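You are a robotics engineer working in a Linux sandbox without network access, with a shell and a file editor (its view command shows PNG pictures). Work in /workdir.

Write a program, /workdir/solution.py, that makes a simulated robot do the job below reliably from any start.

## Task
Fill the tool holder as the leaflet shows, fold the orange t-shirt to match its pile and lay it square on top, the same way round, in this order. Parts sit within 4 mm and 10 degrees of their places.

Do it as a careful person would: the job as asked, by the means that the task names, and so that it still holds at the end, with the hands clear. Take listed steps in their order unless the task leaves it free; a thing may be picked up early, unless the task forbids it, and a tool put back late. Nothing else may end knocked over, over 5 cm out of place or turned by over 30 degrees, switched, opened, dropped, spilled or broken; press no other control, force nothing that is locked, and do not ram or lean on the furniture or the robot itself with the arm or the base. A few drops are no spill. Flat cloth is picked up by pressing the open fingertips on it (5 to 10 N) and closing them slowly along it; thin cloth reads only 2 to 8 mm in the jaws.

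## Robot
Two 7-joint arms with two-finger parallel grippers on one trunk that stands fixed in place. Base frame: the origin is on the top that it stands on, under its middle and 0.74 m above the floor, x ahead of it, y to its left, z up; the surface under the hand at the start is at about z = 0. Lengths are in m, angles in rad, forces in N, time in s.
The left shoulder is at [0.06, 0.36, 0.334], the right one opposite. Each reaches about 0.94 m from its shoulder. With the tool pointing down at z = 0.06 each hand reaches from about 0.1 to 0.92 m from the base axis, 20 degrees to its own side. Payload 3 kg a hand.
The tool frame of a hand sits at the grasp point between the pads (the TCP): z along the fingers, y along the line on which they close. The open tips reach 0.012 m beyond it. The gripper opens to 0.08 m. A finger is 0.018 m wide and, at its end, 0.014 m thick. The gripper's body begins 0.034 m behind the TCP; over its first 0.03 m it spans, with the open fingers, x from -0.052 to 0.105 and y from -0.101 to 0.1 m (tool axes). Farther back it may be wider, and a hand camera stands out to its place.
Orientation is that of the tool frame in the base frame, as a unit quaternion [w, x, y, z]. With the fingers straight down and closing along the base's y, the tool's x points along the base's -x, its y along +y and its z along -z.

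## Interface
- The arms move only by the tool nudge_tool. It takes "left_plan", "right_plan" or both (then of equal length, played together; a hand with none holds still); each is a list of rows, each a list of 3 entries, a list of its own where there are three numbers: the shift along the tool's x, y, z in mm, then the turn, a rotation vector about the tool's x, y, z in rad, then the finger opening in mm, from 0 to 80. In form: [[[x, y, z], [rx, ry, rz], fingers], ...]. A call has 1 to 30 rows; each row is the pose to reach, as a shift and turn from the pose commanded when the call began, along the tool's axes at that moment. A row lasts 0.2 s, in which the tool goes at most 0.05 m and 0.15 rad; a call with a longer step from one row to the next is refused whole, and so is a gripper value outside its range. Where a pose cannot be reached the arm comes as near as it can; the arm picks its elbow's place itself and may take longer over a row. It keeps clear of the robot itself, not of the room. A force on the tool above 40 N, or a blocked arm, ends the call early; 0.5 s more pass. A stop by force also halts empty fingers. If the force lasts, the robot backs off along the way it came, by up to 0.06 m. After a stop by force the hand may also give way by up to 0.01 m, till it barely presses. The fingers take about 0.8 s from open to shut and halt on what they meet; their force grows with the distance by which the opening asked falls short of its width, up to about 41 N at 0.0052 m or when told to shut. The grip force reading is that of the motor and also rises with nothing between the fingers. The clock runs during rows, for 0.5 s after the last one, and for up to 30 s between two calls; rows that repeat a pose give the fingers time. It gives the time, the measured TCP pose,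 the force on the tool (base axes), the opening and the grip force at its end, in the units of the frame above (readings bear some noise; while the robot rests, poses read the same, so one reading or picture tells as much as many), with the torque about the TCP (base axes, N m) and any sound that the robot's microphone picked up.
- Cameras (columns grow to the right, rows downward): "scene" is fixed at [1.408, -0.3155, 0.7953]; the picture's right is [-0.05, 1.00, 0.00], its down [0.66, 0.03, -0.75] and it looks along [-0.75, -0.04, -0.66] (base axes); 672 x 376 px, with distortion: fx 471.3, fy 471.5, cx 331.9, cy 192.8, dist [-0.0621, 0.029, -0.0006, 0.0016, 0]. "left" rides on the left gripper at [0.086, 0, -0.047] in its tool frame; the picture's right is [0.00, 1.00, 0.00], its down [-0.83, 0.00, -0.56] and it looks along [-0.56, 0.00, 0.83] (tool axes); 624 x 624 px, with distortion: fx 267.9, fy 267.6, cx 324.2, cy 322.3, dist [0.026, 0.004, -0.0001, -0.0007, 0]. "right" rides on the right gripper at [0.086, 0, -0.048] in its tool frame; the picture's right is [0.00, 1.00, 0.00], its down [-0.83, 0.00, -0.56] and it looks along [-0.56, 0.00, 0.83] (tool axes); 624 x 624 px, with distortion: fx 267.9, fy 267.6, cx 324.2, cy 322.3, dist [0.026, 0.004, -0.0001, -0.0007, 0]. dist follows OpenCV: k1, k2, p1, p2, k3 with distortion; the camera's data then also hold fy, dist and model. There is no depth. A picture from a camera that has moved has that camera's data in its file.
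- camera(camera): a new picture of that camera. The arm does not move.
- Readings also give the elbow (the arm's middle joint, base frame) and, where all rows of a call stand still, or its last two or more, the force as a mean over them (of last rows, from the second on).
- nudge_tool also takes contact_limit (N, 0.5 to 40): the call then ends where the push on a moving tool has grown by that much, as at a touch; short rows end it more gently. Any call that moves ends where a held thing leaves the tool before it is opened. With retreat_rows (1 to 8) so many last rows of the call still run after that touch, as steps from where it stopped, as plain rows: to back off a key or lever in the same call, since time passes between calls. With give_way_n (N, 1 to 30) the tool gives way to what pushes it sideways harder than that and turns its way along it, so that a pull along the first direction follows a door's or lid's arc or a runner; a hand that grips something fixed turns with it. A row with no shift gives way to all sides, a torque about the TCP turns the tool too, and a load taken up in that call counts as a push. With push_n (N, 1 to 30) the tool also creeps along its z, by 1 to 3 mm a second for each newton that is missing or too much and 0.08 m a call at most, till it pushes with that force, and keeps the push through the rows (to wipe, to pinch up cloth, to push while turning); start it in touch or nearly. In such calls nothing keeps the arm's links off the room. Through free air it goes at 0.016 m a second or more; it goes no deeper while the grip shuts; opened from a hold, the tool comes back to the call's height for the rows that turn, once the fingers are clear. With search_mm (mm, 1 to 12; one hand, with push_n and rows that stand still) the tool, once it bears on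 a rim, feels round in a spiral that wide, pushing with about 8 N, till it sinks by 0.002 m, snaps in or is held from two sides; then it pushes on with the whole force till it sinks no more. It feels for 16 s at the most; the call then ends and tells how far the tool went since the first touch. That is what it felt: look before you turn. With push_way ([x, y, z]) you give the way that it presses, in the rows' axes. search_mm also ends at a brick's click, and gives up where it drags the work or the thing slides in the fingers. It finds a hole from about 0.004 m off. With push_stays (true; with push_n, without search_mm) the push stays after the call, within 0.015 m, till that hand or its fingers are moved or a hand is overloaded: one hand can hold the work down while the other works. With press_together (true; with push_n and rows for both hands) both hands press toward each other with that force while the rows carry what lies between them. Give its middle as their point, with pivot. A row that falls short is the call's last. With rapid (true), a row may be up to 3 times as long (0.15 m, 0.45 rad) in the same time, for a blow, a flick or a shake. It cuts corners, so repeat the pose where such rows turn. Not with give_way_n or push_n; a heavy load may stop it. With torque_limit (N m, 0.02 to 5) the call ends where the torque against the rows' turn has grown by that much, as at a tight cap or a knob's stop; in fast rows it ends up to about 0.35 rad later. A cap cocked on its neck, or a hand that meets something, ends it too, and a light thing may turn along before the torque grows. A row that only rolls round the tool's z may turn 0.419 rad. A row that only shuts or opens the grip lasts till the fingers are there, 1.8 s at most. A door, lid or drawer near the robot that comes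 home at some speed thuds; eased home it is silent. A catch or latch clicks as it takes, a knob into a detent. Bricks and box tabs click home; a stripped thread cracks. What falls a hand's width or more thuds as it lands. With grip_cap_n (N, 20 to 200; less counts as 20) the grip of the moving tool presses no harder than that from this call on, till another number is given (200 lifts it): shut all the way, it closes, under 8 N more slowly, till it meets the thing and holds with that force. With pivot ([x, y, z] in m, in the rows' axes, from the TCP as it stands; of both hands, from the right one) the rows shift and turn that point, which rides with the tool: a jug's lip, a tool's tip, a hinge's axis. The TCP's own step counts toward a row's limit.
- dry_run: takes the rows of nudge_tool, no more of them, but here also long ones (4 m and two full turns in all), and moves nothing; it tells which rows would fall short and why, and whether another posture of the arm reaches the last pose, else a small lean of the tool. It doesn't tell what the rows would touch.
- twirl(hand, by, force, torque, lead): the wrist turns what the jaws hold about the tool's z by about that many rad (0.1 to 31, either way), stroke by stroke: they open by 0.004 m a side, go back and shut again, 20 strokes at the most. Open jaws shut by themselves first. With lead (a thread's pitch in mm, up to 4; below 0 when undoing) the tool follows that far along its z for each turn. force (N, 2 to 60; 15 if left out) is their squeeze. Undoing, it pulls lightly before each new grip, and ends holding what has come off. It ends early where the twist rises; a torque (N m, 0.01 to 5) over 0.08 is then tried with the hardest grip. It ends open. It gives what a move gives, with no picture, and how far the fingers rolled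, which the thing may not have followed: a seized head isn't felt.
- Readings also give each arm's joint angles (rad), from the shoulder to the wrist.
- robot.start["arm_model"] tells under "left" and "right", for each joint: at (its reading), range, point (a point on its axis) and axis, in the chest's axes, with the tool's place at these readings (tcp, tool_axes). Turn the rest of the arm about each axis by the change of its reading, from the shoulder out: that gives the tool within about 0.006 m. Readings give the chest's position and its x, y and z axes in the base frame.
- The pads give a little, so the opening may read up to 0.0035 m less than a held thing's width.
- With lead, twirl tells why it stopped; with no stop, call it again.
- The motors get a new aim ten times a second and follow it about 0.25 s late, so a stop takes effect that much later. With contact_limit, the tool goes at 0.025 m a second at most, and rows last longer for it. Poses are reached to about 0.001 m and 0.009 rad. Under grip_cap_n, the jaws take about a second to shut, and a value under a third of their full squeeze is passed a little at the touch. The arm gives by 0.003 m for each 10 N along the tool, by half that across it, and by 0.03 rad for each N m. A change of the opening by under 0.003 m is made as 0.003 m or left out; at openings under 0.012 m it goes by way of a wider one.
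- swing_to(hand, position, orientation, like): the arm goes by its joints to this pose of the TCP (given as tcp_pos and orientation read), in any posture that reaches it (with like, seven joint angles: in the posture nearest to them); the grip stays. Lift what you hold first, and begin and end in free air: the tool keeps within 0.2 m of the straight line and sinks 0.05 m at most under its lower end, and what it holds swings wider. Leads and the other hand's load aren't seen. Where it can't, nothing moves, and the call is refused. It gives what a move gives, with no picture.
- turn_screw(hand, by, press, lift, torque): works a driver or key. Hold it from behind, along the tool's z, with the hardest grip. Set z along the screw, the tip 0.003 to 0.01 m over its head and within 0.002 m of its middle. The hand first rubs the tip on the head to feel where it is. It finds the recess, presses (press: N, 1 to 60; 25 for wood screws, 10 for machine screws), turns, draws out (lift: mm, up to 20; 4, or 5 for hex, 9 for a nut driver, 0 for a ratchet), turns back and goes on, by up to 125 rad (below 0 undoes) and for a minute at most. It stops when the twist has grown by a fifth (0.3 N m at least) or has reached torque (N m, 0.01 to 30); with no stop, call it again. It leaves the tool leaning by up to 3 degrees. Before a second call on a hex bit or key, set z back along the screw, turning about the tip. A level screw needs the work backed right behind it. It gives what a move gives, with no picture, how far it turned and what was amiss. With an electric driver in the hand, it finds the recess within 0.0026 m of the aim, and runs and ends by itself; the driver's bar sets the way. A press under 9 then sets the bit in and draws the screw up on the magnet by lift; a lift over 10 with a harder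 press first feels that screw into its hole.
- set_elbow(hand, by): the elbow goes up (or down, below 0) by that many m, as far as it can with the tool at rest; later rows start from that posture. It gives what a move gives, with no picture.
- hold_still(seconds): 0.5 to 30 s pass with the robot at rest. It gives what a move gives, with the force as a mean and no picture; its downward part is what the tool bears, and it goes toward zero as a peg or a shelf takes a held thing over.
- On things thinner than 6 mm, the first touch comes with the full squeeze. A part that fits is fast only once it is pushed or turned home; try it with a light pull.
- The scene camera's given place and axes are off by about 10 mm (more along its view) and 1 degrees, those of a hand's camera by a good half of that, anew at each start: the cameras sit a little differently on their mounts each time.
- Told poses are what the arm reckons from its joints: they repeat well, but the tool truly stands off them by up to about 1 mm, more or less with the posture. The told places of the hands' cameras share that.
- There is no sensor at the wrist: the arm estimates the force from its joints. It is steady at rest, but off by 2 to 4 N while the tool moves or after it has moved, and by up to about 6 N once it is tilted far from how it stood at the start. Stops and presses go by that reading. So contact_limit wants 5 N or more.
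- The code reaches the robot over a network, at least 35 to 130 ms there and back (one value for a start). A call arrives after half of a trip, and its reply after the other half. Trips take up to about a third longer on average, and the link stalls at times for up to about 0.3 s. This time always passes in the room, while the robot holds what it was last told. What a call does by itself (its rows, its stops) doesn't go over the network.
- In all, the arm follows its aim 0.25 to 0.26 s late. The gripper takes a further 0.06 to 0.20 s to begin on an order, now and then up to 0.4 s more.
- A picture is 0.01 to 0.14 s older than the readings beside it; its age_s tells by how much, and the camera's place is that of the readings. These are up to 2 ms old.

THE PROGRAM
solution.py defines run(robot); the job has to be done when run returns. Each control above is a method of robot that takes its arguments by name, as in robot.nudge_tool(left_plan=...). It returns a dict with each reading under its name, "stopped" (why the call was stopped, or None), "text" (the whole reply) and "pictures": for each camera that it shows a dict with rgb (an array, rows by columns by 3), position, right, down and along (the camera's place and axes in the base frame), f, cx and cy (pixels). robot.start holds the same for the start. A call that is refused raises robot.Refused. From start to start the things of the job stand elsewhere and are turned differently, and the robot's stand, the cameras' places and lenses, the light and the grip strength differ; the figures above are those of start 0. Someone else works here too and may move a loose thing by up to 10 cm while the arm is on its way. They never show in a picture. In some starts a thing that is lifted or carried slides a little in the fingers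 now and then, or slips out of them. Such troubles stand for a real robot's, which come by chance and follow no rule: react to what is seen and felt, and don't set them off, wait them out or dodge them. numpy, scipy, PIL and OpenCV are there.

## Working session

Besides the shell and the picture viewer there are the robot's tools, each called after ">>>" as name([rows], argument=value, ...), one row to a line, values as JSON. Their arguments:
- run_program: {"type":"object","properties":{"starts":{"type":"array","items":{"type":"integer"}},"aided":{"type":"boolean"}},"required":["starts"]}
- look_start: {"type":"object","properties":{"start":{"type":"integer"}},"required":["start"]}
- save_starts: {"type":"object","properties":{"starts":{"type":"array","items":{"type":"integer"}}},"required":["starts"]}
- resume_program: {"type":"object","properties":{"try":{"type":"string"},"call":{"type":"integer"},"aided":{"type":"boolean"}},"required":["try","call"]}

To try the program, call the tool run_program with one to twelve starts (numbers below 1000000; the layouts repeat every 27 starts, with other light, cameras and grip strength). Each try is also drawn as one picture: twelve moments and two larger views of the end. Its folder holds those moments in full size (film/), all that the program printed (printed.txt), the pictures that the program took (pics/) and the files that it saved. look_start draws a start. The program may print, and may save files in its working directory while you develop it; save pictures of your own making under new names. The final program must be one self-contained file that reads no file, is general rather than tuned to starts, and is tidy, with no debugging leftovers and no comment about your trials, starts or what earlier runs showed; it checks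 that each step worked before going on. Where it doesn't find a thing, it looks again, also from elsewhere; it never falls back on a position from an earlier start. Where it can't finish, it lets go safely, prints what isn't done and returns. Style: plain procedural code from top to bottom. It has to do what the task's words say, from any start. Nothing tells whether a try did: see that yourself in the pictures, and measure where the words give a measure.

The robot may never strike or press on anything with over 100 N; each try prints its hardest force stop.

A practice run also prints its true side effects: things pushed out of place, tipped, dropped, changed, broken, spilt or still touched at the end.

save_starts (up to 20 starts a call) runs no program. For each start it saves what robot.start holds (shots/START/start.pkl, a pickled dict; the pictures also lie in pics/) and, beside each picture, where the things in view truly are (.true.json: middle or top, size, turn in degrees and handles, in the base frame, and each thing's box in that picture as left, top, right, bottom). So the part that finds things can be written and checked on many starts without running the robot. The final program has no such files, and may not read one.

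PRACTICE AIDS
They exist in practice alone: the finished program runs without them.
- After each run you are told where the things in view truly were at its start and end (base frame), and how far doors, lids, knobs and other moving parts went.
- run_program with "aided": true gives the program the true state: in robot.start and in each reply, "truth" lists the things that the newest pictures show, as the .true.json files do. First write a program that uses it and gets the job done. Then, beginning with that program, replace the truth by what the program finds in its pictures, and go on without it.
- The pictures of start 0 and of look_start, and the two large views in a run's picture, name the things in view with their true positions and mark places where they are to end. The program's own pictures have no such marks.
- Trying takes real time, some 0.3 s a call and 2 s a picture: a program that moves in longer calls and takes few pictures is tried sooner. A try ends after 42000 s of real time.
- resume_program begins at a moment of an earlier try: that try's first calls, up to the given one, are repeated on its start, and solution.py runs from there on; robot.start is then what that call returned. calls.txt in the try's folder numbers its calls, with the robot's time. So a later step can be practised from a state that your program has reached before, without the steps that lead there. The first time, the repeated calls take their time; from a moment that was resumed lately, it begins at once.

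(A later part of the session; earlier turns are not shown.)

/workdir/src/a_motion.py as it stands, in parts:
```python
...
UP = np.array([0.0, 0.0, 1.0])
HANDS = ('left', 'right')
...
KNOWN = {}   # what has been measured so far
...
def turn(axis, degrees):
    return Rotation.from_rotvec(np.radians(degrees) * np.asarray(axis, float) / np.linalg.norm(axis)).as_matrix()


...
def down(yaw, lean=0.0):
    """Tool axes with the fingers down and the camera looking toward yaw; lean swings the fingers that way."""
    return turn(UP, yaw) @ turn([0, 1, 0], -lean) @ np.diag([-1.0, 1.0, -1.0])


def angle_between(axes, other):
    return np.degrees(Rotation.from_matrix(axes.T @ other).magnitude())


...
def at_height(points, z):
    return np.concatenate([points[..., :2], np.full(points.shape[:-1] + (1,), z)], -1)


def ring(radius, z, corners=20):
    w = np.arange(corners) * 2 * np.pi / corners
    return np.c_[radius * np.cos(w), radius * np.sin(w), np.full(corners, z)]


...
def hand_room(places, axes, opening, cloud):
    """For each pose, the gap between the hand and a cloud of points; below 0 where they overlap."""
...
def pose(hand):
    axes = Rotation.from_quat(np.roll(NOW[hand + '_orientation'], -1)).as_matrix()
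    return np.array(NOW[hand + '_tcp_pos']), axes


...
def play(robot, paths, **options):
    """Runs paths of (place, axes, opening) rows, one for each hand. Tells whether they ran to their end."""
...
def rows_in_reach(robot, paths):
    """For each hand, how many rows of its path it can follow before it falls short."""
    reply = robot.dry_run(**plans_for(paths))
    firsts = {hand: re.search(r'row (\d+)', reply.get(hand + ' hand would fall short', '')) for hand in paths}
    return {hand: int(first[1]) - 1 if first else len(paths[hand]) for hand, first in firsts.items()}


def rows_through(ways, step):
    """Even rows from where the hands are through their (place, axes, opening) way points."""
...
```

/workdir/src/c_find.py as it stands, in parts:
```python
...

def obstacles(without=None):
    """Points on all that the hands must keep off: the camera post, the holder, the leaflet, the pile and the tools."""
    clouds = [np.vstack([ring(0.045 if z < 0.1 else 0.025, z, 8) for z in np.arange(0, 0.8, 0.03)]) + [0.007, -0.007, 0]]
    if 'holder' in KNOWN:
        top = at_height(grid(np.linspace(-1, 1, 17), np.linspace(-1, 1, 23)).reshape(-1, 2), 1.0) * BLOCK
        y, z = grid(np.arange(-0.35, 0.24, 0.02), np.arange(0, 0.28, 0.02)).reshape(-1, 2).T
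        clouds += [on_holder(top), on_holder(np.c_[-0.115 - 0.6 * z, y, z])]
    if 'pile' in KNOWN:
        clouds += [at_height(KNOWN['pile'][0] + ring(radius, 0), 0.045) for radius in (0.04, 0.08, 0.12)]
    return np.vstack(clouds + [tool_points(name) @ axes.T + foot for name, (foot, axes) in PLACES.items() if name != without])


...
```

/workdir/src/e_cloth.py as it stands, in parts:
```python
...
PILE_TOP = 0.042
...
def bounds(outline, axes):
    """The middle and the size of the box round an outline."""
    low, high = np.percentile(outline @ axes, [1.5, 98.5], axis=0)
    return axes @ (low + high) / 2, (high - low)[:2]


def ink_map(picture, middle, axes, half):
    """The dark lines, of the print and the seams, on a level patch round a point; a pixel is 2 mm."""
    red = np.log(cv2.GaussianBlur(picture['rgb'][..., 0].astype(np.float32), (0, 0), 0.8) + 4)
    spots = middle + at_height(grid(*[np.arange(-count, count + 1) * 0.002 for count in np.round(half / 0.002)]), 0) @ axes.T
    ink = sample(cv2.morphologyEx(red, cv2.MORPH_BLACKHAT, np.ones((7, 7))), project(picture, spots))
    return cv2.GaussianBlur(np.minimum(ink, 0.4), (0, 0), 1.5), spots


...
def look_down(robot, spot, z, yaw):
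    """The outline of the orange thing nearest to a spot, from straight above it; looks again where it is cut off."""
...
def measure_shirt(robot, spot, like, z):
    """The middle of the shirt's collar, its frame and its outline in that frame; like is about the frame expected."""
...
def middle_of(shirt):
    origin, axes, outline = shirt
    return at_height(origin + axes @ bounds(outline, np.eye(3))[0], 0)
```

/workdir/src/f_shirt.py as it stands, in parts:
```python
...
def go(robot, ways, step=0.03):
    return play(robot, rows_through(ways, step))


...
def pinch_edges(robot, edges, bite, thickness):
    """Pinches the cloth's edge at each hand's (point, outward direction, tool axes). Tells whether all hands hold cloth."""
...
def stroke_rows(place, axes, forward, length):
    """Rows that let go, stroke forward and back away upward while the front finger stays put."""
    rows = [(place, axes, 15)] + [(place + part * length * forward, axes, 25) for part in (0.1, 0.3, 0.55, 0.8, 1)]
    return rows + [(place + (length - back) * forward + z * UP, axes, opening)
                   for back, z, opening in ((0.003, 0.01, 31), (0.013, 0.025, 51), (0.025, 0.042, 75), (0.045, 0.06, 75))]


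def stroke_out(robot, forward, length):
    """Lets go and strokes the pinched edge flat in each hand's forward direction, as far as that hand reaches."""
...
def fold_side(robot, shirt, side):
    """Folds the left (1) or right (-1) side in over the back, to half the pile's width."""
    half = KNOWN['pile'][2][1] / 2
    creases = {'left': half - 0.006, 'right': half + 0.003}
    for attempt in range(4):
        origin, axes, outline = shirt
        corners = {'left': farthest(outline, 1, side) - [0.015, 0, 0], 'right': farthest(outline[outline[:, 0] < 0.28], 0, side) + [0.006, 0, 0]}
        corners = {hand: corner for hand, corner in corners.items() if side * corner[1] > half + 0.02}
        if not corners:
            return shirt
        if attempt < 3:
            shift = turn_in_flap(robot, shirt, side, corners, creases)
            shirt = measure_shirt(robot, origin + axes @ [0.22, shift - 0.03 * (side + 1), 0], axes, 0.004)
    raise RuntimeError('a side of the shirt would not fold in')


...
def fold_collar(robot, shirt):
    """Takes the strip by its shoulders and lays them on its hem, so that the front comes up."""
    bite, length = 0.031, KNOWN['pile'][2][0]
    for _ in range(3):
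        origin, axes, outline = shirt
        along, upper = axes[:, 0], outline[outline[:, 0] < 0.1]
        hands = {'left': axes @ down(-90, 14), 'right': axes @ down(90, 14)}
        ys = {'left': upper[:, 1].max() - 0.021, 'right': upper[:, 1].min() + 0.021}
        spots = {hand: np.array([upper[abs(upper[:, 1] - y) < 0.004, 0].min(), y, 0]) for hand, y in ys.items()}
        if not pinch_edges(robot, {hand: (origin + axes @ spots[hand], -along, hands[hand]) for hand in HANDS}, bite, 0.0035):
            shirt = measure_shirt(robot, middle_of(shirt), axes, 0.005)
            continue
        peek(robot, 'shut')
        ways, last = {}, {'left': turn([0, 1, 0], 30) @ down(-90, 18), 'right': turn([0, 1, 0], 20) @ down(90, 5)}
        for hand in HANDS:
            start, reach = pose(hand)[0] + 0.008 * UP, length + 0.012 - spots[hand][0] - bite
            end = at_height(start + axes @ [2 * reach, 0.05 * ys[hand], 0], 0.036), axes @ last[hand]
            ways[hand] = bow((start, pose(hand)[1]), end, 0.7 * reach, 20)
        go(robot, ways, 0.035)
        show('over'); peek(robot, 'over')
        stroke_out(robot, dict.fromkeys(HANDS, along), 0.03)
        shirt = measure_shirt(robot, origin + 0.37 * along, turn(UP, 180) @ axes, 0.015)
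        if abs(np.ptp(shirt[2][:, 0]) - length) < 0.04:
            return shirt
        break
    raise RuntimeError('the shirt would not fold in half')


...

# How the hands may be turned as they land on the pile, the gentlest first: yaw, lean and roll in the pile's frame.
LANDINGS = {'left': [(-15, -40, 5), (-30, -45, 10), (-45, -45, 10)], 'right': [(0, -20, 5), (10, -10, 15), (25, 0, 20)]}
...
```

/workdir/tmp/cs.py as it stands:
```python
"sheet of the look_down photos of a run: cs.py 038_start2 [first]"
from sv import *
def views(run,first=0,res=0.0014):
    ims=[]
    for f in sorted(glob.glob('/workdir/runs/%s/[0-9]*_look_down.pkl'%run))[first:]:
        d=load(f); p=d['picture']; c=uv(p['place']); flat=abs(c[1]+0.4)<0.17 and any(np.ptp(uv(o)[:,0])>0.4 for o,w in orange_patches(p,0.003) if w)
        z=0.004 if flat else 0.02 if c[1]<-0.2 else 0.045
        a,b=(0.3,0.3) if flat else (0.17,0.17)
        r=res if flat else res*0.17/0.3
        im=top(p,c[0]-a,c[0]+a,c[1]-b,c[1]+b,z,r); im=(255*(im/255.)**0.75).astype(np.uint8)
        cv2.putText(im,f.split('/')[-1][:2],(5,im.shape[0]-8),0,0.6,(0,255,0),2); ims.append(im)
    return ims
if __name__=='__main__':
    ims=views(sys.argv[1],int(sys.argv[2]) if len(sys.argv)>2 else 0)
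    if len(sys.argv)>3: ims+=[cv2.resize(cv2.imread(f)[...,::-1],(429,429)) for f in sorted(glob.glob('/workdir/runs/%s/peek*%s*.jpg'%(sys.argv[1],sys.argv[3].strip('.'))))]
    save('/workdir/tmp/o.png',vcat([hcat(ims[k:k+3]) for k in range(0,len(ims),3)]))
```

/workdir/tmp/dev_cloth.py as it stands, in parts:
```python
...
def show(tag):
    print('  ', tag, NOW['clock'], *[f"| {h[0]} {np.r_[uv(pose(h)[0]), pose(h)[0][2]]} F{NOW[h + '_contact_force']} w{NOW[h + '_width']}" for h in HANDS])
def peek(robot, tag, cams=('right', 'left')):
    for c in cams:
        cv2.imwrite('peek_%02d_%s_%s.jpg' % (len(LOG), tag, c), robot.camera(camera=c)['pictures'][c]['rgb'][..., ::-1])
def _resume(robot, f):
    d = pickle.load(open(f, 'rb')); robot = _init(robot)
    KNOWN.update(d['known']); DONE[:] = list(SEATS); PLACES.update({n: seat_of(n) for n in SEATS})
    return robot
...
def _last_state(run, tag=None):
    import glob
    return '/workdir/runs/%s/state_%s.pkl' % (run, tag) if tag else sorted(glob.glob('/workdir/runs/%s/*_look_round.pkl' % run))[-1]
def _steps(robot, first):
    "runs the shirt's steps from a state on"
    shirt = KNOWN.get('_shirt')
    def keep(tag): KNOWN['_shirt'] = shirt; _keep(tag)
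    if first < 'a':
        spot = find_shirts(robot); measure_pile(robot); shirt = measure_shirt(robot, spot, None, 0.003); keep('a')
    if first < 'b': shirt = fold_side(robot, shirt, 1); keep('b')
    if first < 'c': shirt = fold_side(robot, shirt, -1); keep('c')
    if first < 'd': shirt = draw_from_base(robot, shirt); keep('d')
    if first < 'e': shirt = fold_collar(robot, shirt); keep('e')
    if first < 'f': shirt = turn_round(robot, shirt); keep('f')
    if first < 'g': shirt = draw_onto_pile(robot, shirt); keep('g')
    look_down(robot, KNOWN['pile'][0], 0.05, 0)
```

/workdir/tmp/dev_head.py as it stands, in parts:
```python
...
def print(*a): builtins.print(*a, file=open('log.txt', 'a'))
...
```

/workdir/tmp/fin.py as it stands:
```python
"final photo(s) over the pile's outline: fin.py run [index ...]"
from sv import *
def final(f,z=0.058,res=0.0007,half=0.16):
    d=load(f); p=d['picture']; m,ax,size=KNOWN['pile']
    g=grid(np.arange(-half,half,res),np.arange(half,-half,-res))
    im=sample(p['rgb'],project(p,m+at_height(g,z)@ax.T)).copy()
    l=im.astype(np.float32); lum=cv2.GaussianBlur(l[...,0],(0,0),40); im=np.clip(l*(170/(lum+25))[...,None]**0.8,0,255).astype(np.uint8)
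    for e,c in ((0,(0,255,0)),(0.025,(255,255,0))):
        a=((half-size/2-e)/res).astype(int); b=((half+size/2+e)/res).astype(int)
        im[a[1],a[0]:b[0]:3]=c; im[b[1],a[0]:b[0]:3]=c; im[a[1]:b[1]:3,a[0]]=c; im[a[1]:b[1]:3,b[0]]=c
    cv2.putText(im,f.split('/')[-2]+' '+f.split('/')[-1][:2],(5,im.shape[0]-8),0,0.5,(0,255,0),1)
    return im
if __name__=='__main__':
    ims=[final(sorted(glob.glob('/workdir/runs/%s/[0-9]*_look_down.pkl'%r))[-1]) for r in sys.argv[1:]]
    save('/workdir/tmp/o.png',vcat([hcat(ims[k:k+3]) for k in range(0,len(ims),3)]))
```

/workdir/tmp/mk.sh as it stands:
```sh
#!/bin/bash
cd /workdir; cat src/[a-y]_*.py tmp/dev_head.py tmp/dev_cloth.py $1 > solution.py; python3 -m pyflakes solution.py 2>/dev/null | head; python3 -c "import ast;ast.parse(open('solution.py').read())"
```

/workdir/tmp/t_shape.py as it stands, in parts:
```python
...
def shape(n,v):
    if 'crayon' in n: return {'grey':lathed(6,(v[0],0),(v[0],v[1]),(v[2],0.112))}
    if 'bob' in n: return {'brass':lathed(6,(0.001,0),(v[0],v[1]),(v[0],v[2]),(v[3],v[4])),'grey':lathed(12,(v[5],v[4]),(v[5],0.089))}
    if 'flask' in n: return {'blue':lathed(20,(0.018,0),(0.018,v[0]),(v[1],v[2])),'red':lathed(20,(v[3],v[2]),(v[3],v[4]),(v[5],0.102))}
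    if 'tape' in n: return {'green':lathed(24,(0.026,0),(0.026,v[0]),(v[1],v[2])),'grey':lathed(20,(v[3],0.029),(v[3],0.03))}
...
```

```bash
cd /workdir; cat src/d_tools.py; cat tmp/dev_tools.py; cat tmp/sh.py; ls runs | tail -20
```

```text
# ---------------------------------------------------------------- seating the tools

def opening_for(name):
    return 2300 * SEATS[name][2] + 7


def grips(name, lying):
    """Ways to hold a tool: their costs, and the hand's places and axes in the tool's own frame.

    Those that cost 1 or more only serve to shift the tool on the bench.
    """
    if lying:
        spots = {'plumb bob': (0.069, 0.064, 0.04), 'chalk flask': (0.058, 0.035, 0.015)}.get(name, (0.076, 0.084, 0.05, 0.02))
        leans = (24, 18, 12) if name == 'plumb bob' else (18, 12, 6)
        ways = [((leans[0] - lean) / 40 + 0.1 * k, along, 0, down(180, lean)) for k, along in enumerate(spots[:2]) for lean in leans]
        ways += [(1 - lean / 200 + abs(slant) / 50, along, 0, down(yaw + slant, lean))
                 for along in spots for yaw in (0, 180) for slant in (0, -15, 15) for lean in (0, -20, -40)]
    elif name == 'chalk flask':
        ways = [(abs(lean + 50) / 100, 0, 0.06, down(0, lean)) for lean in (-40, -50, -65)]
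    elif name == 'chalk reel':
        ways = [(abs(lean) / 80 + (abs(slant) / 20) ** 2, 0, 0.029, down(yaw + slant, lean))
                for yaw in (0, 180) for slant in (0, -7, 7, -14, 14, -28, 28, -40, 40) for lean in (0, 10, -10, -20, -30, -45)]
    else:
        ways = [(abs(lean) / 80, 0, 0.029, down(0, lean)) for lean in (0, -10, -25, -40)]
    foot, axes = resting(name, np.zeros(3), lying, 0)
    places = [at_height(foot + along * axes[:, 2], max(z, lowest_point(hand, opening_for(name)) + 0.0012)) for _, along, z, hand in ways]
    return np.array([way[0] for way in ways]), (places - foot) @ axes, axes.T @ np.array([way[3] for way in ways])


def easiest(name, holds, foot, axes, spins, lifts=(0,), opening=None):
    """For each hold, the best way to have the hand on the tool at a pose that may be spun about the vertical and lifted.

    Gives the costs, the tool's poses and the arm's postures; a cost over 2 means that there is no way.
    """
    cloud, count, opening = obstacles(name), len(holds[0]), opening_for(name) if opening is None else opening
    spun = np.array([turn(UP, spin) @ axes for spin in spins])
    places = foot + np.einsum('sij,hj->hsi', spun, holds[0]).reshape(-1, 3)
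    hands = (spun @ holds[1][:, None]).reshape(-1, 3, 3)
    heights = np.r_[lifts, max(lifts) + np.array([0.015, 0.035, 0.06])]
    rooms = np.array([hand_room(places + z * UP, hands, opening, cloud) for z in heights])
    rooms = np.minimum.accumulate(rooms[::-1])[::-1][:len(lifts)]
    costs = np.interp(rooms, [-0.02, 0, 0.003, 0.008, 0.025], [12, 2, 0.6, 0.15, 0]) + 35 * np.array(lifts)[:, None]
    lift, cost, q = np.take(lifts, costs.argmin(0)), costs.min(0), np.zeros((len(places), 7))
    clear = cost < 2
    if clear.any():
        q[clear], effort = postures('right', (places + lift[:, None] * UP)[clear], hands[clear], cloud)
        cost[clear] += effort
    best = cost.reshape(count, -1).argmin(1)
    index = np.arange(count) * len(spins) + best
    return cost[index], [(foot + z * UP, frame) for z, frame in zip(lift[index], spun[best])], q[index]


def ways_to_seat(name, holds):
    floor = SEATS[name][3]
    return easiest(name, holds, *seat_of(name), [0] if name == 'chalk reel' else range(0, 360, 8),
                   np.arange(0.001, min(0.026, BLOCK[2] - floor - 0.005), 0.002))


def ways_to_shift(name, holds, lying):
    """The best ways to put the tool down in easy reach, on the clearest spot before the holder."""
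    yaw = KNOWN['holder'][2] + (not lying) * np.pi / 2
    spots = [resting(name, np.r_[on_holder([x, y, 0])[:2], yaw], lying, 0) for x in (0.15, 0.18) for y in np.arange(0.16, -0.1, -0.03)]
    cloud = obstacles(name)
    rooms = [np.linalg.norm((tool_points(name) @ axes.T + foot)[::5, None] - cloud, axis=2).min() for foot, axes in spots]
    return easiest(name, holds, *spots[np.minimum(rooms, 0.045).argmax()], (0, -15, 15) if lying or name == 'chalk reel' else range(0, 360, 15))


def plan_pick(name, tried):
    """The hold, the tool's pose and the arm's posture for picking a tool up, and whether it can then be seated; or None."""
    foot, axes = PLACES[name]
    lying = is_lying(axes)
    costs, *holds = grips(name, lying)
    picks, poses, q = easiest(name, holds, foot, axes, [0] if lying or name == 'chalk reel' else range(0, 360, 12))
    for direct in (True, False) if foot[2] < 0.02 else (False,):
        usable = np.flatnonzero((picks < 2) & ((costs < 1) | (not direct)))
        if len(usable):
            some = [hold[usable] for hold in holds]
            puts = (ways_to_seat(name, some) if direct else ways_to_shift(name, some, lying))[0]
            puts += [0.3 * tried.count(k) * (1 + tried.count(k)) for k in usable]
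            if puts.min() < 1.6:
                tried.append(usable[np.argmin(costs[usable] + picks[usable] + puts + 9 * (puts >= 1.6))])
                return (holds[0][tried[-1]], holds[1][tried[-1]]), poses[tried[-1]], q[tried[-1]], direct
    return None


def hand_on(hold, foot, axes):
    return foot + axes @ hold[0], axes @ hold[1]


def settle(robot, place, axes):
    """Moves the right hand to a pose and takes out what is left over."""
    for _ in range(3):
        if not move(robot, 'right', place, axes, step=0.015):
            return False
        if np.linalg.norm(pose('right')[0] - place) < 6e-4 and angle_between(pose('right')[1], axes) < 0.4:
            break
    return True


def holding(name):
    return abs(NOW['right_width'] - 2 * SEATS[name][2] + 0.002) < 0.008


def let_go(robot, name):
    set_fingers(robot, 'right', min(1000 * NOW['right_width'] + 5, opening_for(name)))
    set_fingers(robot, 'right', opening_for(name))
    rise(robot, 'right', pose('right')[0][2] + 0.07)


def pick_up(robot, name, hold, foot, axes, q):
    """Takes a tool with about the hold planned. Gives the hold that it has, or None where it came up empty."""
    place, hand = hand_on(hold, foot, axes)
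    if not travel(robot, 'right', place + 0.06 * UP, hand, obstacles(), q):
        return None
    set_fingers(robot, 'right', opening_for(name))
    seen = look_again(name, photo(robot), foot, axes) if foot[2] < 0.02 else (foot, axes)
    if seen is None:
        return None
    place, hand = hand_on(hold, *seen)
    move(robot, 'right', place + 0.045 * UP, hand)
    if move(robot, 'right', place + 0.001 * UP, hand, step=0.005, contact_limit=8) and settle(robot, place, hand):
        set_fingers(robot, 'right', 0)
        hold = (pose('right')[0] - seen[0]) @ seen[1], seen[1].T @ pose('right')[1]
        if holding(name) and move(robot, 'right', place + 0.03 * UP, step=0.015):
            return hold
    let_go(robot, name)
    return None


def carry(robot, name, hold, foot, axes, q):
    """Carries the held tool to a pose in free air."""
    place, hand = hand_on(hold, foot, axes)
    load = (tool_points(name) - hold[0]) @ hold[1]
    return travel(robot, 'right', place, hand, obstacles(name), q, load) and settle(robot, place, hand) and holding(name)


def lower_into_hole(robot, place, hand, rim):
    """Lowers the held tool to a place and feels for the hole where the rim stops it; rim is the hand's height then."""
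    for _ in range(2):
        if pose('right')[0][2] > place[2] + 0.002 + 0.1 * (rim - place[2]):
            move(robot, 'right', place, hand, step=0.005, contact_limit=6)
    if pose('right')[0][2] > rim - 0.0035:
        play(robot, {'right': [(*pose('right'), 0)] * 3}, push_n=6, push_way=(-UP @ hand).tolist(), search_mm=7)
    return pose('right')[0][2] < rim - 0.0035


def lower_reel(robot, hold, foot, axes):
    """Sets the reel's round end in, holds it against the pocket's end and sways the tail until that goes in too."""
    place, hand = hand_on(hold, at_height(foot, BLOCK[2] - 0.006) - 0.0005 * axes[:, 0], axes)
    if not lower_into_hole(robot, place, hand, place[2] + 0.006):
        return False
    start = foot + pose('right')[0] - hand_on(hold, foot, axes)[0] + 0.0005 * axes[:, 0]
    heights = np.linspace(start[2], min(start[2], foot[2] + 0.001), 18)
    sways = 2.2 * np.sin(np.arange(18) * np.pi / 4) * ramp(np.arange(18), 16, 8)
    return play(robot, {'right': [(*hand_on(hold, at_height(start, z) + 0.0017 * axes[:, 0], turn(UP, sway) @ axes), 0)
                                  for z, sway in zip(heights, sways)]})


def insert(robot, name, hold):
    """Carries the held tool to its seat and lowers it. Tells whether it went in."""
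    (cost,), ((foot, axes),), (q,) = ways_to_seat(name, [np.array([part]) for part in hold])
    foot = at_height(foot, max(foot[2] - 0.005, SEATS[name][3] + 0.001))
    place, hand = hand_on(hold, foot, axes)
    print('  put', round(cost, 2), 'z', foot[2].round(3), 'heading', round(heading(np.cross(hand[:, 1], UP))))
    if not carry(robot, name, hold, at_height(foot, BLOCK[2] + 0.01), axes, q):
        return False
    if name == 'chalk reel':
        return lower_reel(robot, hold, foot, axes)
    return lower_into_hole(robot, place, hand, place[2] + BLOCK[2] - foot[2])


def set_aside(robot, name, hold, lying):
    """Sets the held tool down on a clear spot of the bench, from where it is easier to take."""
    _, ((foot, axes),), (q,) = ways_to_shift(name, [np.array([part]) for part in hold], lying)
    print('  aside')
    rise(robot, 'right', pose('right')[0][2] + 0.02)
    carry(robot, name, hold, foot + 0.015 * UP, axes, q)
    if holding(name):
        move(robot, 'right', at_height(pose('right')[0], hand_on(hold, foot, axes)[0][2]), step=0.005, contact_limit=6)


def touch(robot, name, point, leans):
    """Brings the shut fingertips down on a point until they feel something. Gives how far above the point that was."""
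    hands = np.array([down(0, lean) for lean in leans])
    offsets = np.array([lowest_point(hand, 0) * UP for hand in hands])
    costs, poses, q = easiest(name, (offsets, hands), point, np.eye(3), range(0, 360, 15), opening=0)
    k = np.argmin(costs + np.abs(leans) / 100)
    place, hand = hand_on((offsets[k], hands[k]), *poses[k])
    set_fingers(robot, 'right', 0)
    if costs[k] > 4 or not travel(robot, 'right', place + 0.025 * UP, hand, obstacles(), q[k]):
        raise RuntimeError(f'the {name} is out of reach')
    move(robot, 'right', place - 0.008 * UP, hand, step=0.003, contact_limit=5)
    return pose('right')[0][2] - place[2]


def lies_flush(robot, name):
    """Feels with the fingertips whether a flat tool lies on its pocket's floor."""
    foot, axes = seat_of(name)
    height = touch(robot, name, foot + axes @ ([-0.045, 0, 0.032] if name == 'chalk reel' else [0, 0, 0.03]), [0, -20])
    print('  touch', round(1000 * height, 1), NOW['right_contact_force'])
    rise(robot, 'right', pose('right')[0][2] + 0.06)
    return height < 0.0035


def drag_clear(robot, name):
    """Draws a tool that the fingers cannot get round a little way toward the free bench, by pressing on it."""
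    foot, axes = PLACES[name]
    points, cloud = tool_points(name) @ axes.T + foot, obstacles(name)
    if np.ptp(points[:, 2]) > 0.05:
        raise RuntimeError(f'there is no way to take the {name}')
    top, cloud = at_height(points.mean(0), points[:, 2].max()), cloud[cloud[:, 2] < 0.06]
    ways = ring(0.045, 0, 16)
    rooms = np.array([[np.linalg.norm((points[::3, None] + part * way - cloud)[..., :2], axis=2).min() for way in ways] for part in (0.4, 1)])
    costs = np.linalg.norm(top + ways - on_holder([0.16, 0.08, top[2]]), axis=1) - 4 * np.minimum(rooms, [[0.01], [0.025]]).sum(0)
    print('  drag', np.round(ways[costs.argmin()], 3))
    touch(robot, name, top, [0, -20, -40, -55])
    move(robot, 'right', pose('right')[0] + ways[costs.argmin()], step=0.005)
    rise(robot, 'right', pose('right')[0][2] + 0.06)


def straighten(robot, name):
    """Sets a tool that stands on its point upright in its hole, with two pinches crosswise."""
    foot, axes = seat_of(name)
    hold = 0.074 * UP, down(0)
    for spins in ((45, 225), (135, 315)):
        (cost,), (seat,), (q,) = easiest(name, [np.array([part]) for part in hold], foot, axes, spins)
        place, hand = hand_on(hold, *seat)
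        print('  straighten', round(cost, 2))
        if travel(robot, 'right', place + 0.06 * UP, hand, obstacles(), q):
            set_fingers(robot, 'right', opening_for(name) + 8)
            if move(robot, 'right', place, hand, step=0.005, contact_limit=8):
                play(robot, {'right': [(place, hand, 0), (place + 0.003 * UP, hand, 0), (place + 0.003 * UP, hand, 0), (place, hand, 0)]})
            let_go(robot, name)


def look_round(robot, name, inserted=False):
    """Looks for a tool, in its seat if it was put there, from one place after another; notes the loose ones too."""
    PLACES.pop(name, None)
    set_fingers(robot, 'right', 80)
    for x, y, yaw in LOOKOUTS:
        travel(robot, 'right', np.array([x, y, 0.25]), down(yaw), obstacles())
        picture = photo(robot)
        if inserted and shows_in_seat(name, picture):
            PLACES[name] = seat_of(name)
            DONE.append(name)
        spot_tools(picture)
        if name in PLACES:
            return
    raise RuntimeError(f'the {name} was not found')


def try_seating(robot, name, hold, place, q, direct):
    """Picks a tool up as planned and puts it in its seat, or else aside. Tells whether it went in."""
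    hold = pick_up(robot, name, hold, *place, q)
    if hold is None:
        return False
    inserted = direct and insert(robot, name, hold)
    print('  lowered', inserted, NOW['right_tcp_pos'][2], NOW['right_contact_force'])
    if not inserted and holding(name):
        set_aside(robot, name, hold, is_lying(place[1]))
    let_go(robot, name)
    if inserted:
        PLACES[name] = seat_of(name)
    return inserted


def seat_tool(robot, name):
    tried = []
    if name not in PLACES:
        look_round(robot, name)
    for _ in range(10):
        plan = plan_pick(name, tried)
        if plan is None:
            drag_clear(robot, name)
        inserted = plan is not None and try_seating(robot, name, *plan)
        if inserted and name == 'plumb bob':
            straighten(robot, name)
        if inserted and name in FLAT and not lies_flush(robot, name):
            continue
        look_round(robot, name, inserted)
        if name in DONE:
            return
    raise RuntimeError(f'the {name} would not go into its seat')

def run(robot):
    robot = _init(robot)
    move(robot, 'left', np.array([0.45, 0.3, 0.3]))
    try:
        find_holder(robot)
        for name in SEATS:
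            seat_tool(robot, name); print(name, 'DONE', NOW['clock'])
    except RuntimeError as e:
        print('FAILED', e)
"sh.py run first [peek tags]: look_down photos from the first on, the last over the pile's outline"
from cs import *
from fin import final
r=sys.argv[1]; fs=sorted(glob.glob('/workdir/runs/%s/[0-9]*_look_down.pkl'%r))[int(sys.argv[2]):]
vs=views(r,int(sys.argv[2])); ims=[]
for f,v in zip(fs,vs):
    d=load(f); over=KNOWN['pile'][1] is not None and np.linalg.norm((d['picture']['place']-KNOWN['pile'][0])[:2])<0.1
    ims.append(cv2.resize(final(f),(429,429),interpolation=cv2.INTER_AREA) if over else v)
for t in sys.argv[3:]:
    for f in sorted(glob.glob('/workdir/runs/%s/peek*_%s*.jpg'%(r,t))):
        im=cv2.imread(f)[...,::-1][120:549,100:529]; ims.append((255*(im/255.)**0.65).astype(np.uint8))
save('o.png',vcat([hcat(ims[k:k+3]) for k in range(0,len(ims),3)]))
037_start12
037_start15
037_start16
037_start2
037_start20
037_start21
038_start2
039_start25
040_start25
041_start2
042_start2
043_start2
044_start16
045_start16
046_start16
047_start16
048_start16
049_start16
050_start16
051_start16
```

```bash
cd /workdir; for r in 043_start2 044_start16 046_start16 048_start16; do echo == $r; grep -E "shirt|pile|landing|stroke|STATE|stop|pinched" runs/$r/log.txt | cut -c1-200; done; cat tmp/fin.py tmp/cs.py; cat runs/048_start16/printed.txt | tail -5; ls runs/048_start16
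```

```text
== 043_start2
shirt [-0.068 -0.372] 3.500000000000007 [-0.002 -0.101] [0.496 0.099]
   stop 392.8 nudge_tool {'contact_limit': 6} stopped in row 5 (right hand): the force on the tool changed by as much as  [ 0.455 -0.041  0.017]
shirt [ 0.    -0.373] 3.75 [-0.001 -0.1  ] [0.492 0.099]
   pinched 417.1 | l [ 0.034 -0.293  0.017] F[0.6, -0.3, 1.6] w0.0041 | r [ 0.041 -0.45   0.017] F[-1.6, -1.6, 5.6] w0.0058
   stroke {'left': 0.03, 'right': 0.03}
STATE d 425.0
shirt [ 0.488 -0.345] -174.00000000000003 [-0.001 -0.102] [0.225 0.093]
   stop 442.3 nudge_tool {'contact_limit': 6} stopped in row 4 (right hand): the force on the tool changed by as much as  [0.516 0.017 0.024]
STATE e 449.3
shirt [ 0.108 -0.339] -5.25 [-0.001 -0.104] [0.243 0.091]
   pinched 468.9 | l [ 0.319 -0.299  0.023] F[2.1, 0.1, 2.6] w0.007 | r [ 0.168 -0.287  0.022] F[-2.2, -0.3, 3.9] w0.0071
   stroke {'left': 0.03, 'right': 0.03}
STATE f 482.2
== 044_start16
   0 find_shirts None 344.9 None
pile [ 0.235 -0.027] 18.750000000000007 [0.234 0.208]
shirt [-0.077 -0.431] -0.25 [-0.    -0.279] [0.499 0.279]
STATE a 356.9
   pinched 369.6 | l [ 0.405 -0.281  0.014] F[-1.5, 2.7, 4.0] w0.0053 | r [ 0.055 -0.177  0.016] F[-1.7, 2.8, 7.4] w0.0032
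   stroke {'left': 0.045, 'right': 0.045}
shirt [-0.073 -0.368] 0.25 [-0.001 -0.278] [0.501 0.102]
STATE b 385.3
   pinched 398.7 | l [ 0.411 -0.515  0.014] F[-0.5, 0.3, 5.0] w0.0035 | r [ 0.062 -0.622  0.016] F[3.6, -0.3, 5.6] w0.0024
   stroke {'left': 0.045, 'right': 0.045}
shirt [-0.07  -0.376] 1.499999999999993 [-0.    -0.102] [0.501 0.102]
STATE c 416.6
   stop 423.6 nudge_tool {'contact_limit': 6} stopped in row 6 (right hand): the force on the tool changed by as much as  [ 0.465 -0.053  0.018]
shirt [-0.016 -0.375] 1.25 [-0.001 -0.101] [0.497 0.102]
STATE d 430.1
== 046_start16
   stop 419.4 nudge_tool {'contact_limit': 6} stopped in row 6 (right hand): the force on the tool changed by as much as  [ 0.465 -0.053  0.018]
shirt [ 0.007 -0.379] 2.75 [-0.001 -0.103] [0.49  0.101]
STATE d 426.1
   pinched 443.4 | l [ 0.039 -0.3    0.017] F[-2.8, -0.2, 6.4] w0.0 | r [ 0.046 -0.455  0.017] F[0.4, -0.9, 6.6] w0.0018
shirt [ 0.007 -0.38 ] 2.75 [-0.001 -0.102] [0.488 0.102]
   pinched 474.1 | l [ 0.038 -0.301  0.017] F[-1.0, -0.6, 2.5] w0.0 | r [ 0.052 -0.456  0.017] F[0.8, -0.2, 5.0] w0.0014
shirt [ 0.01  -0.379] 2.75 [-0.002 -0.102] [0.486 0.102]
   pinched 505.7 | l [ 0.041 -0.3    0.017] F[-0.5, 0.5, 3.0] w0.0 | r [ 0.053 -0.456  0.017] F[-1.1, -1.3, 4.6] w0.0018
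shirt [ 0.011 -0.379] 3.000000000000007 [-0.003 -0.102] [0.487 0.102]
== 048_start16
   pinched 443.4 | l [ 0.046 -0.298  0.018] F[-2.7, 0.1, 7.8] w0.0028 | r [ 0.055 -0.458  0.017] F[-1.7, -0.4, 10.7] w0.0042
   stroke {'left': 0.03, 'right': 0.03}
shirt [ 0.488 -0.346] -177.50000000000003 [-0.002 -0.086] [0.23  0.118]
STATE e 460.2
   stop 467.2 nudge_tool {'contact_limit': 6} stopped in row 6 (right hand): the force on the tool changed by as much as  [0.524 0.006 0.025]
shirt [ 0.186 -0.372] 13.000000000000007 [-0.001 -0.094] [0.237 0.113]
STATE f 482.7
   pinched 495.9 | l [ 0.354 -0.25   0.022] F[-2.3, 1.2, 4.5] w0.0049 | r [ 0.218 -0.289  0.021] F[0.4, 1.3, 1.2] w0.0063
   landing {'left': 2, 'right': 1} 0.041
   stroke {'left': 0.018, 'right': 0.03}
STATE g 508.3
"final photo(s) over the pile's outline: fin.py run [index ...]"
from sv import *
def final(f,z=0.058,res=0.0007,half=0.16):
    d=load(f); p=d['picture']; m,ax,size=KNOWN['pile']
    g=grid(np.arange(-half,half,res),np.arange(half,-half,-res))
    im=sample(p['rgb'],project(p,m+at_height(g,z)@ax.T)).copy()
    l=im.astype(np.float32); lum=cv2.GaussianBlur(l[...,0],(0,0),40); im=np.clip(l*(170/(lum+25))[...,None]**0.8,0,255).astype(np.uint8)
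    for e,c in ((0,(0,255,0)),(0.025,(255,255,0))):
        a=((half-size/2-e)/res).astype(int); b=((half+size/2+e)/res).astype(int)
        im[a[1],a[0]:b[0]:3]=c; im[b[1],a[0]:b[0]:3]=c; im[a[1]:b[1]:3,a[0]]=c; im[a[1]:b[1]:3,b[0]]=c
    cv2.putText(im,f.split('/')[-2]+' '+f.split('/')[-1][:2],(5,im.shape[0]-8),0,0.5,(0,255,0),1)
    return im
if __name__=='__main__':
    ims=[final(sorted(glob.glob('/workdir/runs/%s/[0-9]*_look_down.pkl'%r))[-1]) for r in sys.argv[1:]]
    save('/workdir/tmp/o.png',vcat([hcat(ims[k:k+3]) for k in range(0,len(ims),3)]))
"sheet of the look_down photos of a run: cs.py 038_start2 [first]"
from sv import *
def views(run,first=0,res=0.0014):
    ims=[]
    for f in sorted(glob.glob('/workdir/runs/%s/[0-9]*_look_down.pkl'%run))[first:]:
        d=load(f); p=d['picture']; c=uv(p['place']); flat=abs(c[1]+0.4)<0.17 and any(np.ptp(uv(o)[:,0])>0.4 for o,w in orange_patches(p,0.003) if w)
        z=0.004 if flat else 0.02 if c[1]<-0.2 else 0.045
        a,b=(0.3,0.3) if flat else (0.17,0.17)
        r=res if flat else res*0.17/0.3
        im=top(p,c[0]-a,c[0]+a,c[1]-b,c[1]+b,z,r); im=(255*(im/255.)**0.75).astype(np.uint8)
        cv2.putText(im,f.split('/')[-1][:2],(5,im.shape[0]-8),0,0.6,(0,255,0),2); ims.append(im)
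    return ims
if __name__=='__main__':
    ims=views(sys.argv[1],int(sys.argv[2]) if len(sys.argv)>2 else 0)
    if len(sys.argv)>3: ims+=[cv2.resize(cv2.imread(f)[...,::-1],(429,429)) for f in sorted(glob.glob('/workdir/runs/%s/peek*%s*.jpg'%(sys.argv[1],sys.argv[3].strip('.'))))]
    save('/workdir/tmp/o.png',vcat([hcat(ims[k:k+3]) for k in range(0,len(ims),3)]))
00_look_down.pkl
01_look_down.pkl
02_look_down.pkl
calls.txt
film
film.png
log.txt
peek_00_over_left.jpg
peek_00_over_right.jpg
peek_00_shut_left.jpg
peek_00_shut_right.jpg
peek_02_on_left.jpg
peek_02_on_right.jpg
pics
printed.txt
solution.py
state_e.pkl
state_f.pkl
state_g.pkl
```

```bash
cd /workdir; python3 - <<'EOF'
import re
s=open('src/f_shirt.py').read()
i=s.index('# How the hands may be turned as they land')
s=s[:i]+'''def outward_of(axes):
    """The level direction in which a hand's fingers open."""
    level = at_height(axes[:, 1], 0)
    return level / np.linalg.norm(level)


def landing_paths(robot, spots):
    """Paths that draw the pinched spots over their places on the pile, or as near to them as both hands get.

    The right hand is turned as little as lets it in between the camera post and the left arm's base.
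    """
    middle, square, _ = KNOWN['pile']
    turns = [square @ turn(UP, yaw) @ turn([1, 0, 0], roll) @ down(0, lean)
             for yaw, roll, lean in product((0, 10, 20, 30, 40), (5, 18), (5, -5, -15))]
    turns.sort(key=lambda axes: angle_between(axes, square @ turn(UP, 15) @ down(0, 0)))
    for short, right in product((0.004, 0.01, 0.016, 0.022, 0.03), turns):
        ways = {}
        for hand, last in (('left', square @ down(-85, -45)), ('right', right)):
            (start, frame), end = pose(hand), middle + square @ (spots[hand] + [0, -short, PILE_TOP + 0.033])
            ways[hand] = [(start + 0.02 * UP + 0.005 * square[:, 1], frame, 0), (end + square @ [0, -0.26, 0.035], frame, 0),
                          (end + square @ [0, -0.03, 0.028], last, 0), (end, last, 0)]
        tried = {hand: way + stroke_rows(*way[-1][:2], outward_of(way[-1][1]), 0.008)[5:] for hand, way in ways.items()}
        places, hands, _ = map(np.array, zip(*rows_through(tried, 0.02)['right']))
        if hand_room(places, hands, 30, camera_post()).min() > 0.008 and min(rows_in_reach(robot, tried).values()) == len(tried['left']):
            print('   landing', short, np.round(Rotation.from_matrix(square.T @ right @ down(0).T).as_euler('ZXY', degrees=True)))
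            return rows_through(ways, 0.02)
    raise RuntimeError('the pile is out of reach')


def draw_onto_pile(robot, shirt):
    """Takes the folded shirt by the two corners next to the pile and draws it up on top."""
    bite, square = 0.032, KNOWN['pile'][1]
    for _ in range(3):
        origin, axes, outline = shirt
        middle, (length, width) = bounds(outline, np.eye(3))
        x, y = middle[0] + 0.04 - length / 2, middle[1] + width / 2 - 0.042
        points = {'left': [outline[abs(outline[:, 1] - y) < 0.01, 0].max(), y, 0], 'right': [x, outline[abs(outline[:, 0] - x) < 0.01, 1].max(), 0]}
        hands = {'left': axes @ down(-85, -35), 'right': axes @ down(18, 2)}
        if pinch_edges(robot, {hand: (origin + axes @ points[hand], outward_of(hands[hand]), hands[hand]) for hand in HANDS}, bite, 0.01):
            peek(robot, 'shut')
            play(robot, landing_paths(robot, {hand: at_height((pose(hand)[0] - middle_of(shirt)) @ axes, 0) for hand in HANDS}))
            show('on'); peek(robot, 'on')
            stroke_out(robot, {hand: outward_of(pose(hand)[1]) for hand in HANDS}, 0.03)
            go(robot, {hand: [(pose(hand)[0] + square @ [x, -0.18, 0.05], pose(hand)[1], 80)] for hand, x in (('left', 0.03), ('right', 0))})
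            show('out')
            return shirt
        shirt = measure_shirt(robot, middle_of(shirt), axes, 0.015)
    raise RuntimeError('the folded shirt could not be taken up')


def offset_on_pile(picture, pattern, size):
    """Where the pattern of the shirt's front shows on the pile, as (likeness, shift in the pile's frame, turn)."""
    middle, square, _ = KNOWN['pile']
    matches = []
    for yaw in range(-25, 26):
        ink, spots = ink_map(picture, middle + (PILE_TOP + 0.013) * UP, square @ turn(UP, yaw), size / 2 + 0.08)
        _, likeness, _, (column, row) = cv2.minMaxLoc(cv2.matchTemplate(ink, pattern, cv2.TM_CCOEFF_NORMED))
        matches.append((likeness, at_height((spots[row + pattern.shape[0] // 2, column + pattern.shape[1] // 2] - middle) @ square, 0), yaw))
    return max(matches, key=lambda match: match[0])


def check_on_pile(robot, shirt):
    """Looks whether the shirt lies square on the pile; shirt is how it lay before it was drawn up."""
    middle, square, pile_size = KNOWN['pile']
    size = bounds(shirt[2], np.eye(3))[1]
    pattern = ink_map(KNOWN['picture'], middle_of(shirt) + 0.013 * UP, shirt[1], size / 2 - 0.015)[0]
    outline, picture = look_down(robot, middle, PILE_TOP, 0)
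    likeness, shift, yaw = offset_on_pile(picture, pattern, size)
    overhang = (abs((outline - middle) @ square)[:, :2] - pile_size / 2).max()
    print('   on pile', round(likeness, 2), shift, yaw, size, round(overhang, 3))
    if likeness < 0.4 or (abs(shift[:2]) + abs(size - pile_size) / 2).max() > 0.025 or abs(yaw) > 10 or overhang > 0.025:
        raise RuntimeError('the shirt does not lie square on the pile')
'''
s=s.replace("creases = {'left': half - 0.006, 'right': half + 0.003}","creases = {'left': half - 0.003, 'right': half + 0.006}")
s=s.replace("length + 0.012 - spots[hand][0] - bite","length + 0.018 - spots[hand][0] - bite")
open('src/f_shirt.py','w').write(s)
s=open('src/c_find.py').read()
s=s.replace('''def obstacles(without=None):''','''def camera_post():
    return np.vstack([ring(0.045 if z < 0.1 else 0.025, z, 8) for z in np.arange(0, 0.8, 0.03)]) + [0.007, -0.007, 0]


def obstacles(without=None):''').replace("clouds = [np.vstack([ring(0.045 if z < 0.1 else 0.025, z, 8) for z in np.arange(0, 0.8, 0.03)]) + [0.007, -0.007, 0]]","clouds = [camera_post()]")
open('src/c_find.py','w').write(s)
s=open('tmp/dev_cloth.py').read()
s=s.replace("    look_down(robot, KNOWN['pile'][0], 0.05, 0)\n","    try: check_on_pile(robot, shirt)\n    except RuntimeError as e: print('FAILED', e)\n")
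open('tmp/dev_cloth.py','w').write(s)
EOF
cat > tmp/r1.py <<'EOF'

def run(robot):
    robot = _resume(robot, _last_state('048_start16', 'f'))
    _steps(robot, 'f')
EOF
tmp/mk.sh tmp/r1.py; sed -n 296,300p runs/048_start16/calls.txt | cut -c1-150
```

```text
296 481.9 s swing_to
297 482.7 s nudge_tool
298 483.0 s camera
299 484.3 s nudge_tool
300 486.7 s swing_to
```

>>> resume_program(try="048_start16", call=298)

```text
start 16: the program ran to its end; ended at 520 s after 23 calls; force stops 0; side effects: none; picture: runs/052_start16/film.png
truly, at the start (base frame, m): chalk reel middle [0.907, -0.34, 0.016], turned 130.0 degrees; pocket tape middle [0.83, -0.376, 0.015], turned 130.0 degrees; plumb bob middle [0.762, -0.334, 0.013], turned 133.0 degrees; white crayon middle [0.69, -0.322, 0.009], turned 134.0 degrees; black crayon middle [0.648, -0.254, 0.009], turned 130.0 degrees; chalk flask middle [0.866, -0.433, 0.051], turned 132.0 degrees; orange t-shirt middle [0.418, -0.19, 0.002], its own corners (two of the hem, then the upper outer ends) [[0.473, 0.122, 0.002], [0.73, -0.136, 0.003], [0.522, -0.474, 0.003], [0.134, -0.086, 0.003]], the middle of its top edge [0.26, -0.349, 0.002], 100% lying open; folded orange t-shirt middle [0.187, 0.146, 0.031], turned 154.0 degrees; folded orange t-shirt middle [0.195, 0.141, 0.01], turned 151.0 degrees
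truly, at the end (base frame, m): chalk reel middle [0.765, -0.497, 0.053], turned 135.0 degrees; pocket tape middle [0.686, -0.417, 0.052], turned -145.0 degrees; plumb bob middle [0.666, -0.514, 0.049], turned -45.0 degrees; white crayon middle [0.739, -0.583, 0.064], turned -19.0 degrees; black crayon middle [0.706, -0.55, 0.064], turned -2.0 degrees; chalk flask middle [0.626, -0.47, 0.059], turned 107.0 degrees; orange t-shirt middle [0.225, 0.171, 0.053], its own corners (two of the hem, then the upper outer ends) [[0.259, 0.049, 0.058], [0.232, 0.058, 0.057], [0.196, 0.174, 0.05], [0.153, 0.159, 0.047]], the middle of its top edge [0.171, 0.067, 0.043], 27% lying open; folded orange t-shirt middle [0.186, 0.146, 0.031], turned 154.0 degrees; folded orange t-shirt middle [0.195, 0.141, 0.01], turned 151.0 degrees
```

```bash
cd /workdir; cat runs/052_start16/log.txt | cut -c1-220; cd tmp; python3 sh.py 052_start16 0 shut on
```

```text
   pinched 496.1 | l [ 0.368 -0.262  0.024] F[2.4, 2.6, 7.0] w0.0073 | r [ 0.217 -0.289  0.021] F[-1.0, 0.9, 1.4] w0.0053
   landing 0.004 [10.  5.  5.]
   on 503.1 | l [0.299 0.05  0.073] F[3.1, 0.4, 0.2] w0.0066 | r [0.151 0.007 0.075] F[1.0, 0.5, 1.1] w0.0049
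   stroke {'left': 0.03, 'right': 0.03}
   out 509.3 | l [ 0.369 -0.118  0.184] F[1.1, 2.0, 1.6] w0.0801 | r [ 0.219 -0.176  0.184] F[1.0, 0.6, 0.1] w0.0794
STATE g 509.3
   0 look_down None 520.0 None
   on pile 0.76 [ 0.016 -0.002  0.   ] 6 [0.236 0.204] 0.043
FAILED the shirt does not lie square on the pile
```

View /workdir/tmp/o.png

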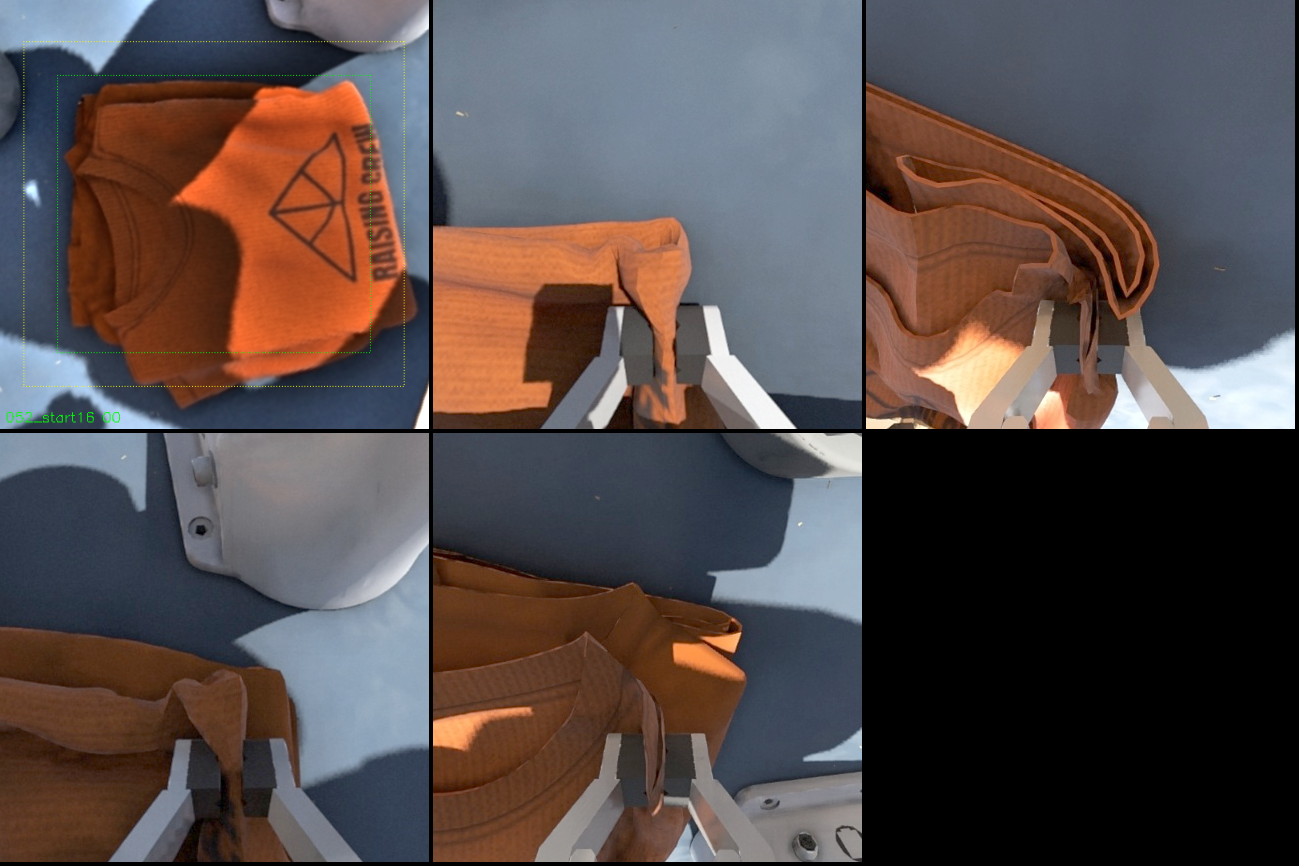

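```bash
cd /workdir; python3 - <<'EOF'
s=open('src/f_shirt.py').read()
s=s.replace("bite, square = 0.032, KNOWN['pile'][1]","bite, square = 0.046, KNOWN['pile'][1]")
s=s.replace("for hand in HANDS}, bite, 0.01):","for hand in HANDS}, bite, 0.009):")
s=s.replace("stroke_out(robot, {hand: outward_of(pose(hand)[1]) for hand in HANDS}, 0.03)","stroke_out(robot, {hand: outward_of(pose(hand)[1]) for hand in HANDS}, 0.04)")
s=s.replace("middle[0] + 0.04 - length / 2","middle[0] + 0.036 - length / 2")
open('src/f_shirt.py','w').write(s)
EOF
tmp/mk.sh tmp/r1.py
```

```text
(no output)
```

>>> resume_program(try="048_start16", call=298)

```text
start 16: the program ran to its end; ended at 517 s after 22 calls; force stops 0; side effects: none; picture: runs/053_start16/film.png
truly, at the start (base frame, m): chalk reel middle [0.907, -0.34, 0.016], turned 130.0 degrees; pocket tape middle [0.83, -0.376, 0.015], turned 130.0 degrees; plumb bob middle [0.762, -0.334, 0.013], turned 133.0 degrees; white crayon middle [0.69, -0.322, 0.009], turned 134.0 degrees; black crayon middle [0.648, -0.254, 0.009], turned 130.0 degrees; chalk flask middle [0.866, -0.433, 0.051], turned 132.0 degrees; orange t-shirt middle [0.418, -0.19, 0.002], its own corners (two of the hem, then the upper outer ends) [[0.473, 0.122, 0.002], [0.73, -0.136, 0.003], [0.522, -0.474, 0.003], [0.134, -0.086, 0.003]], the middle of its top edge [0.26, -0.349, 0.002], 100% lying open; folded orange t-shirt middle [0.187, 0.146, 0.031], turned 154.0 degrees; folded orange t-shirt middle [0.195, 0.141, 0.01], turned 151.0 degrees
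truly, at the end (base frame, m): chalk reel middle [0.765, -0.497, 0.053], turned 135.0 degrees; pocket tape middle [0.686, -0.417, 0.052], turned -145.0 degrees; plumb bob middle [0.666, -0.514, 0.049], turned -45.0 degrees; white crayon middle [0.739, -0.583, 0.064], turned -19.0 degrees; black crayon middle [0.706, -0.55, 0.064], turned -2.0 degrees; chalk flask middle [0.626, -0.47, 0.059], turned 107.0 degrees; orange t-shirt middle [0.201, 0.16, 0.054], its own corners (two of the hem, then the upper outer ends) [[0.173, 0.03, 0.05], [0.149, 0.05, 0.057], [0.162, 0.183, 0.051], [0.141, 0.164, 0.056]], the middle of its top edge [0.151, 0.066, 0.057], 27% lying open; folded orange t-shirt middle [0.186, 0.146, 0.031], turned 154.0 degrees; folded orange t-shirt middle [0.195, 0.141, 0.01], turned 151.0 degrees
```

```bash
cd /workdir; cat runs/053_start16/log.txt | cut -c1-220; cd tmp; python3 sh.py 053_start16 0 shut on
```

```text
   pinched 496.1 | l [ 0.355 -0.267  0.022] F[2.8, 2.3, 5.7] w0.0095 | r [ 0.221 -0.301  0.02 ] F[-1.7, 0.1, 2.7] w0.007
   landing 0.004 [10.  5.  5.]
   on 502.8 | l [0.285 0.046 0.074] F[3.7, 6.4, 0.1] w0.0091 | r [ 0.154 -0.005  0.075] F[1.5, -5.5, 2.2] w0.0066
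   stroke {'left': 0.04, 'right': 0.04}
   out 507.9 | l [ 0.358 -0.123  0.186] F[3.6, 1.3, 0.2] w0.0801 | r [ 0.221 -0.178  0.182] F[0.1, 0.8, -0.1] w0.0801
STATE g 507.9
   0 look_down None 516.2 None
   on pile 0.8 [0.01  0.002 0.   ] -1 [0.236 0.204] 0.018
```

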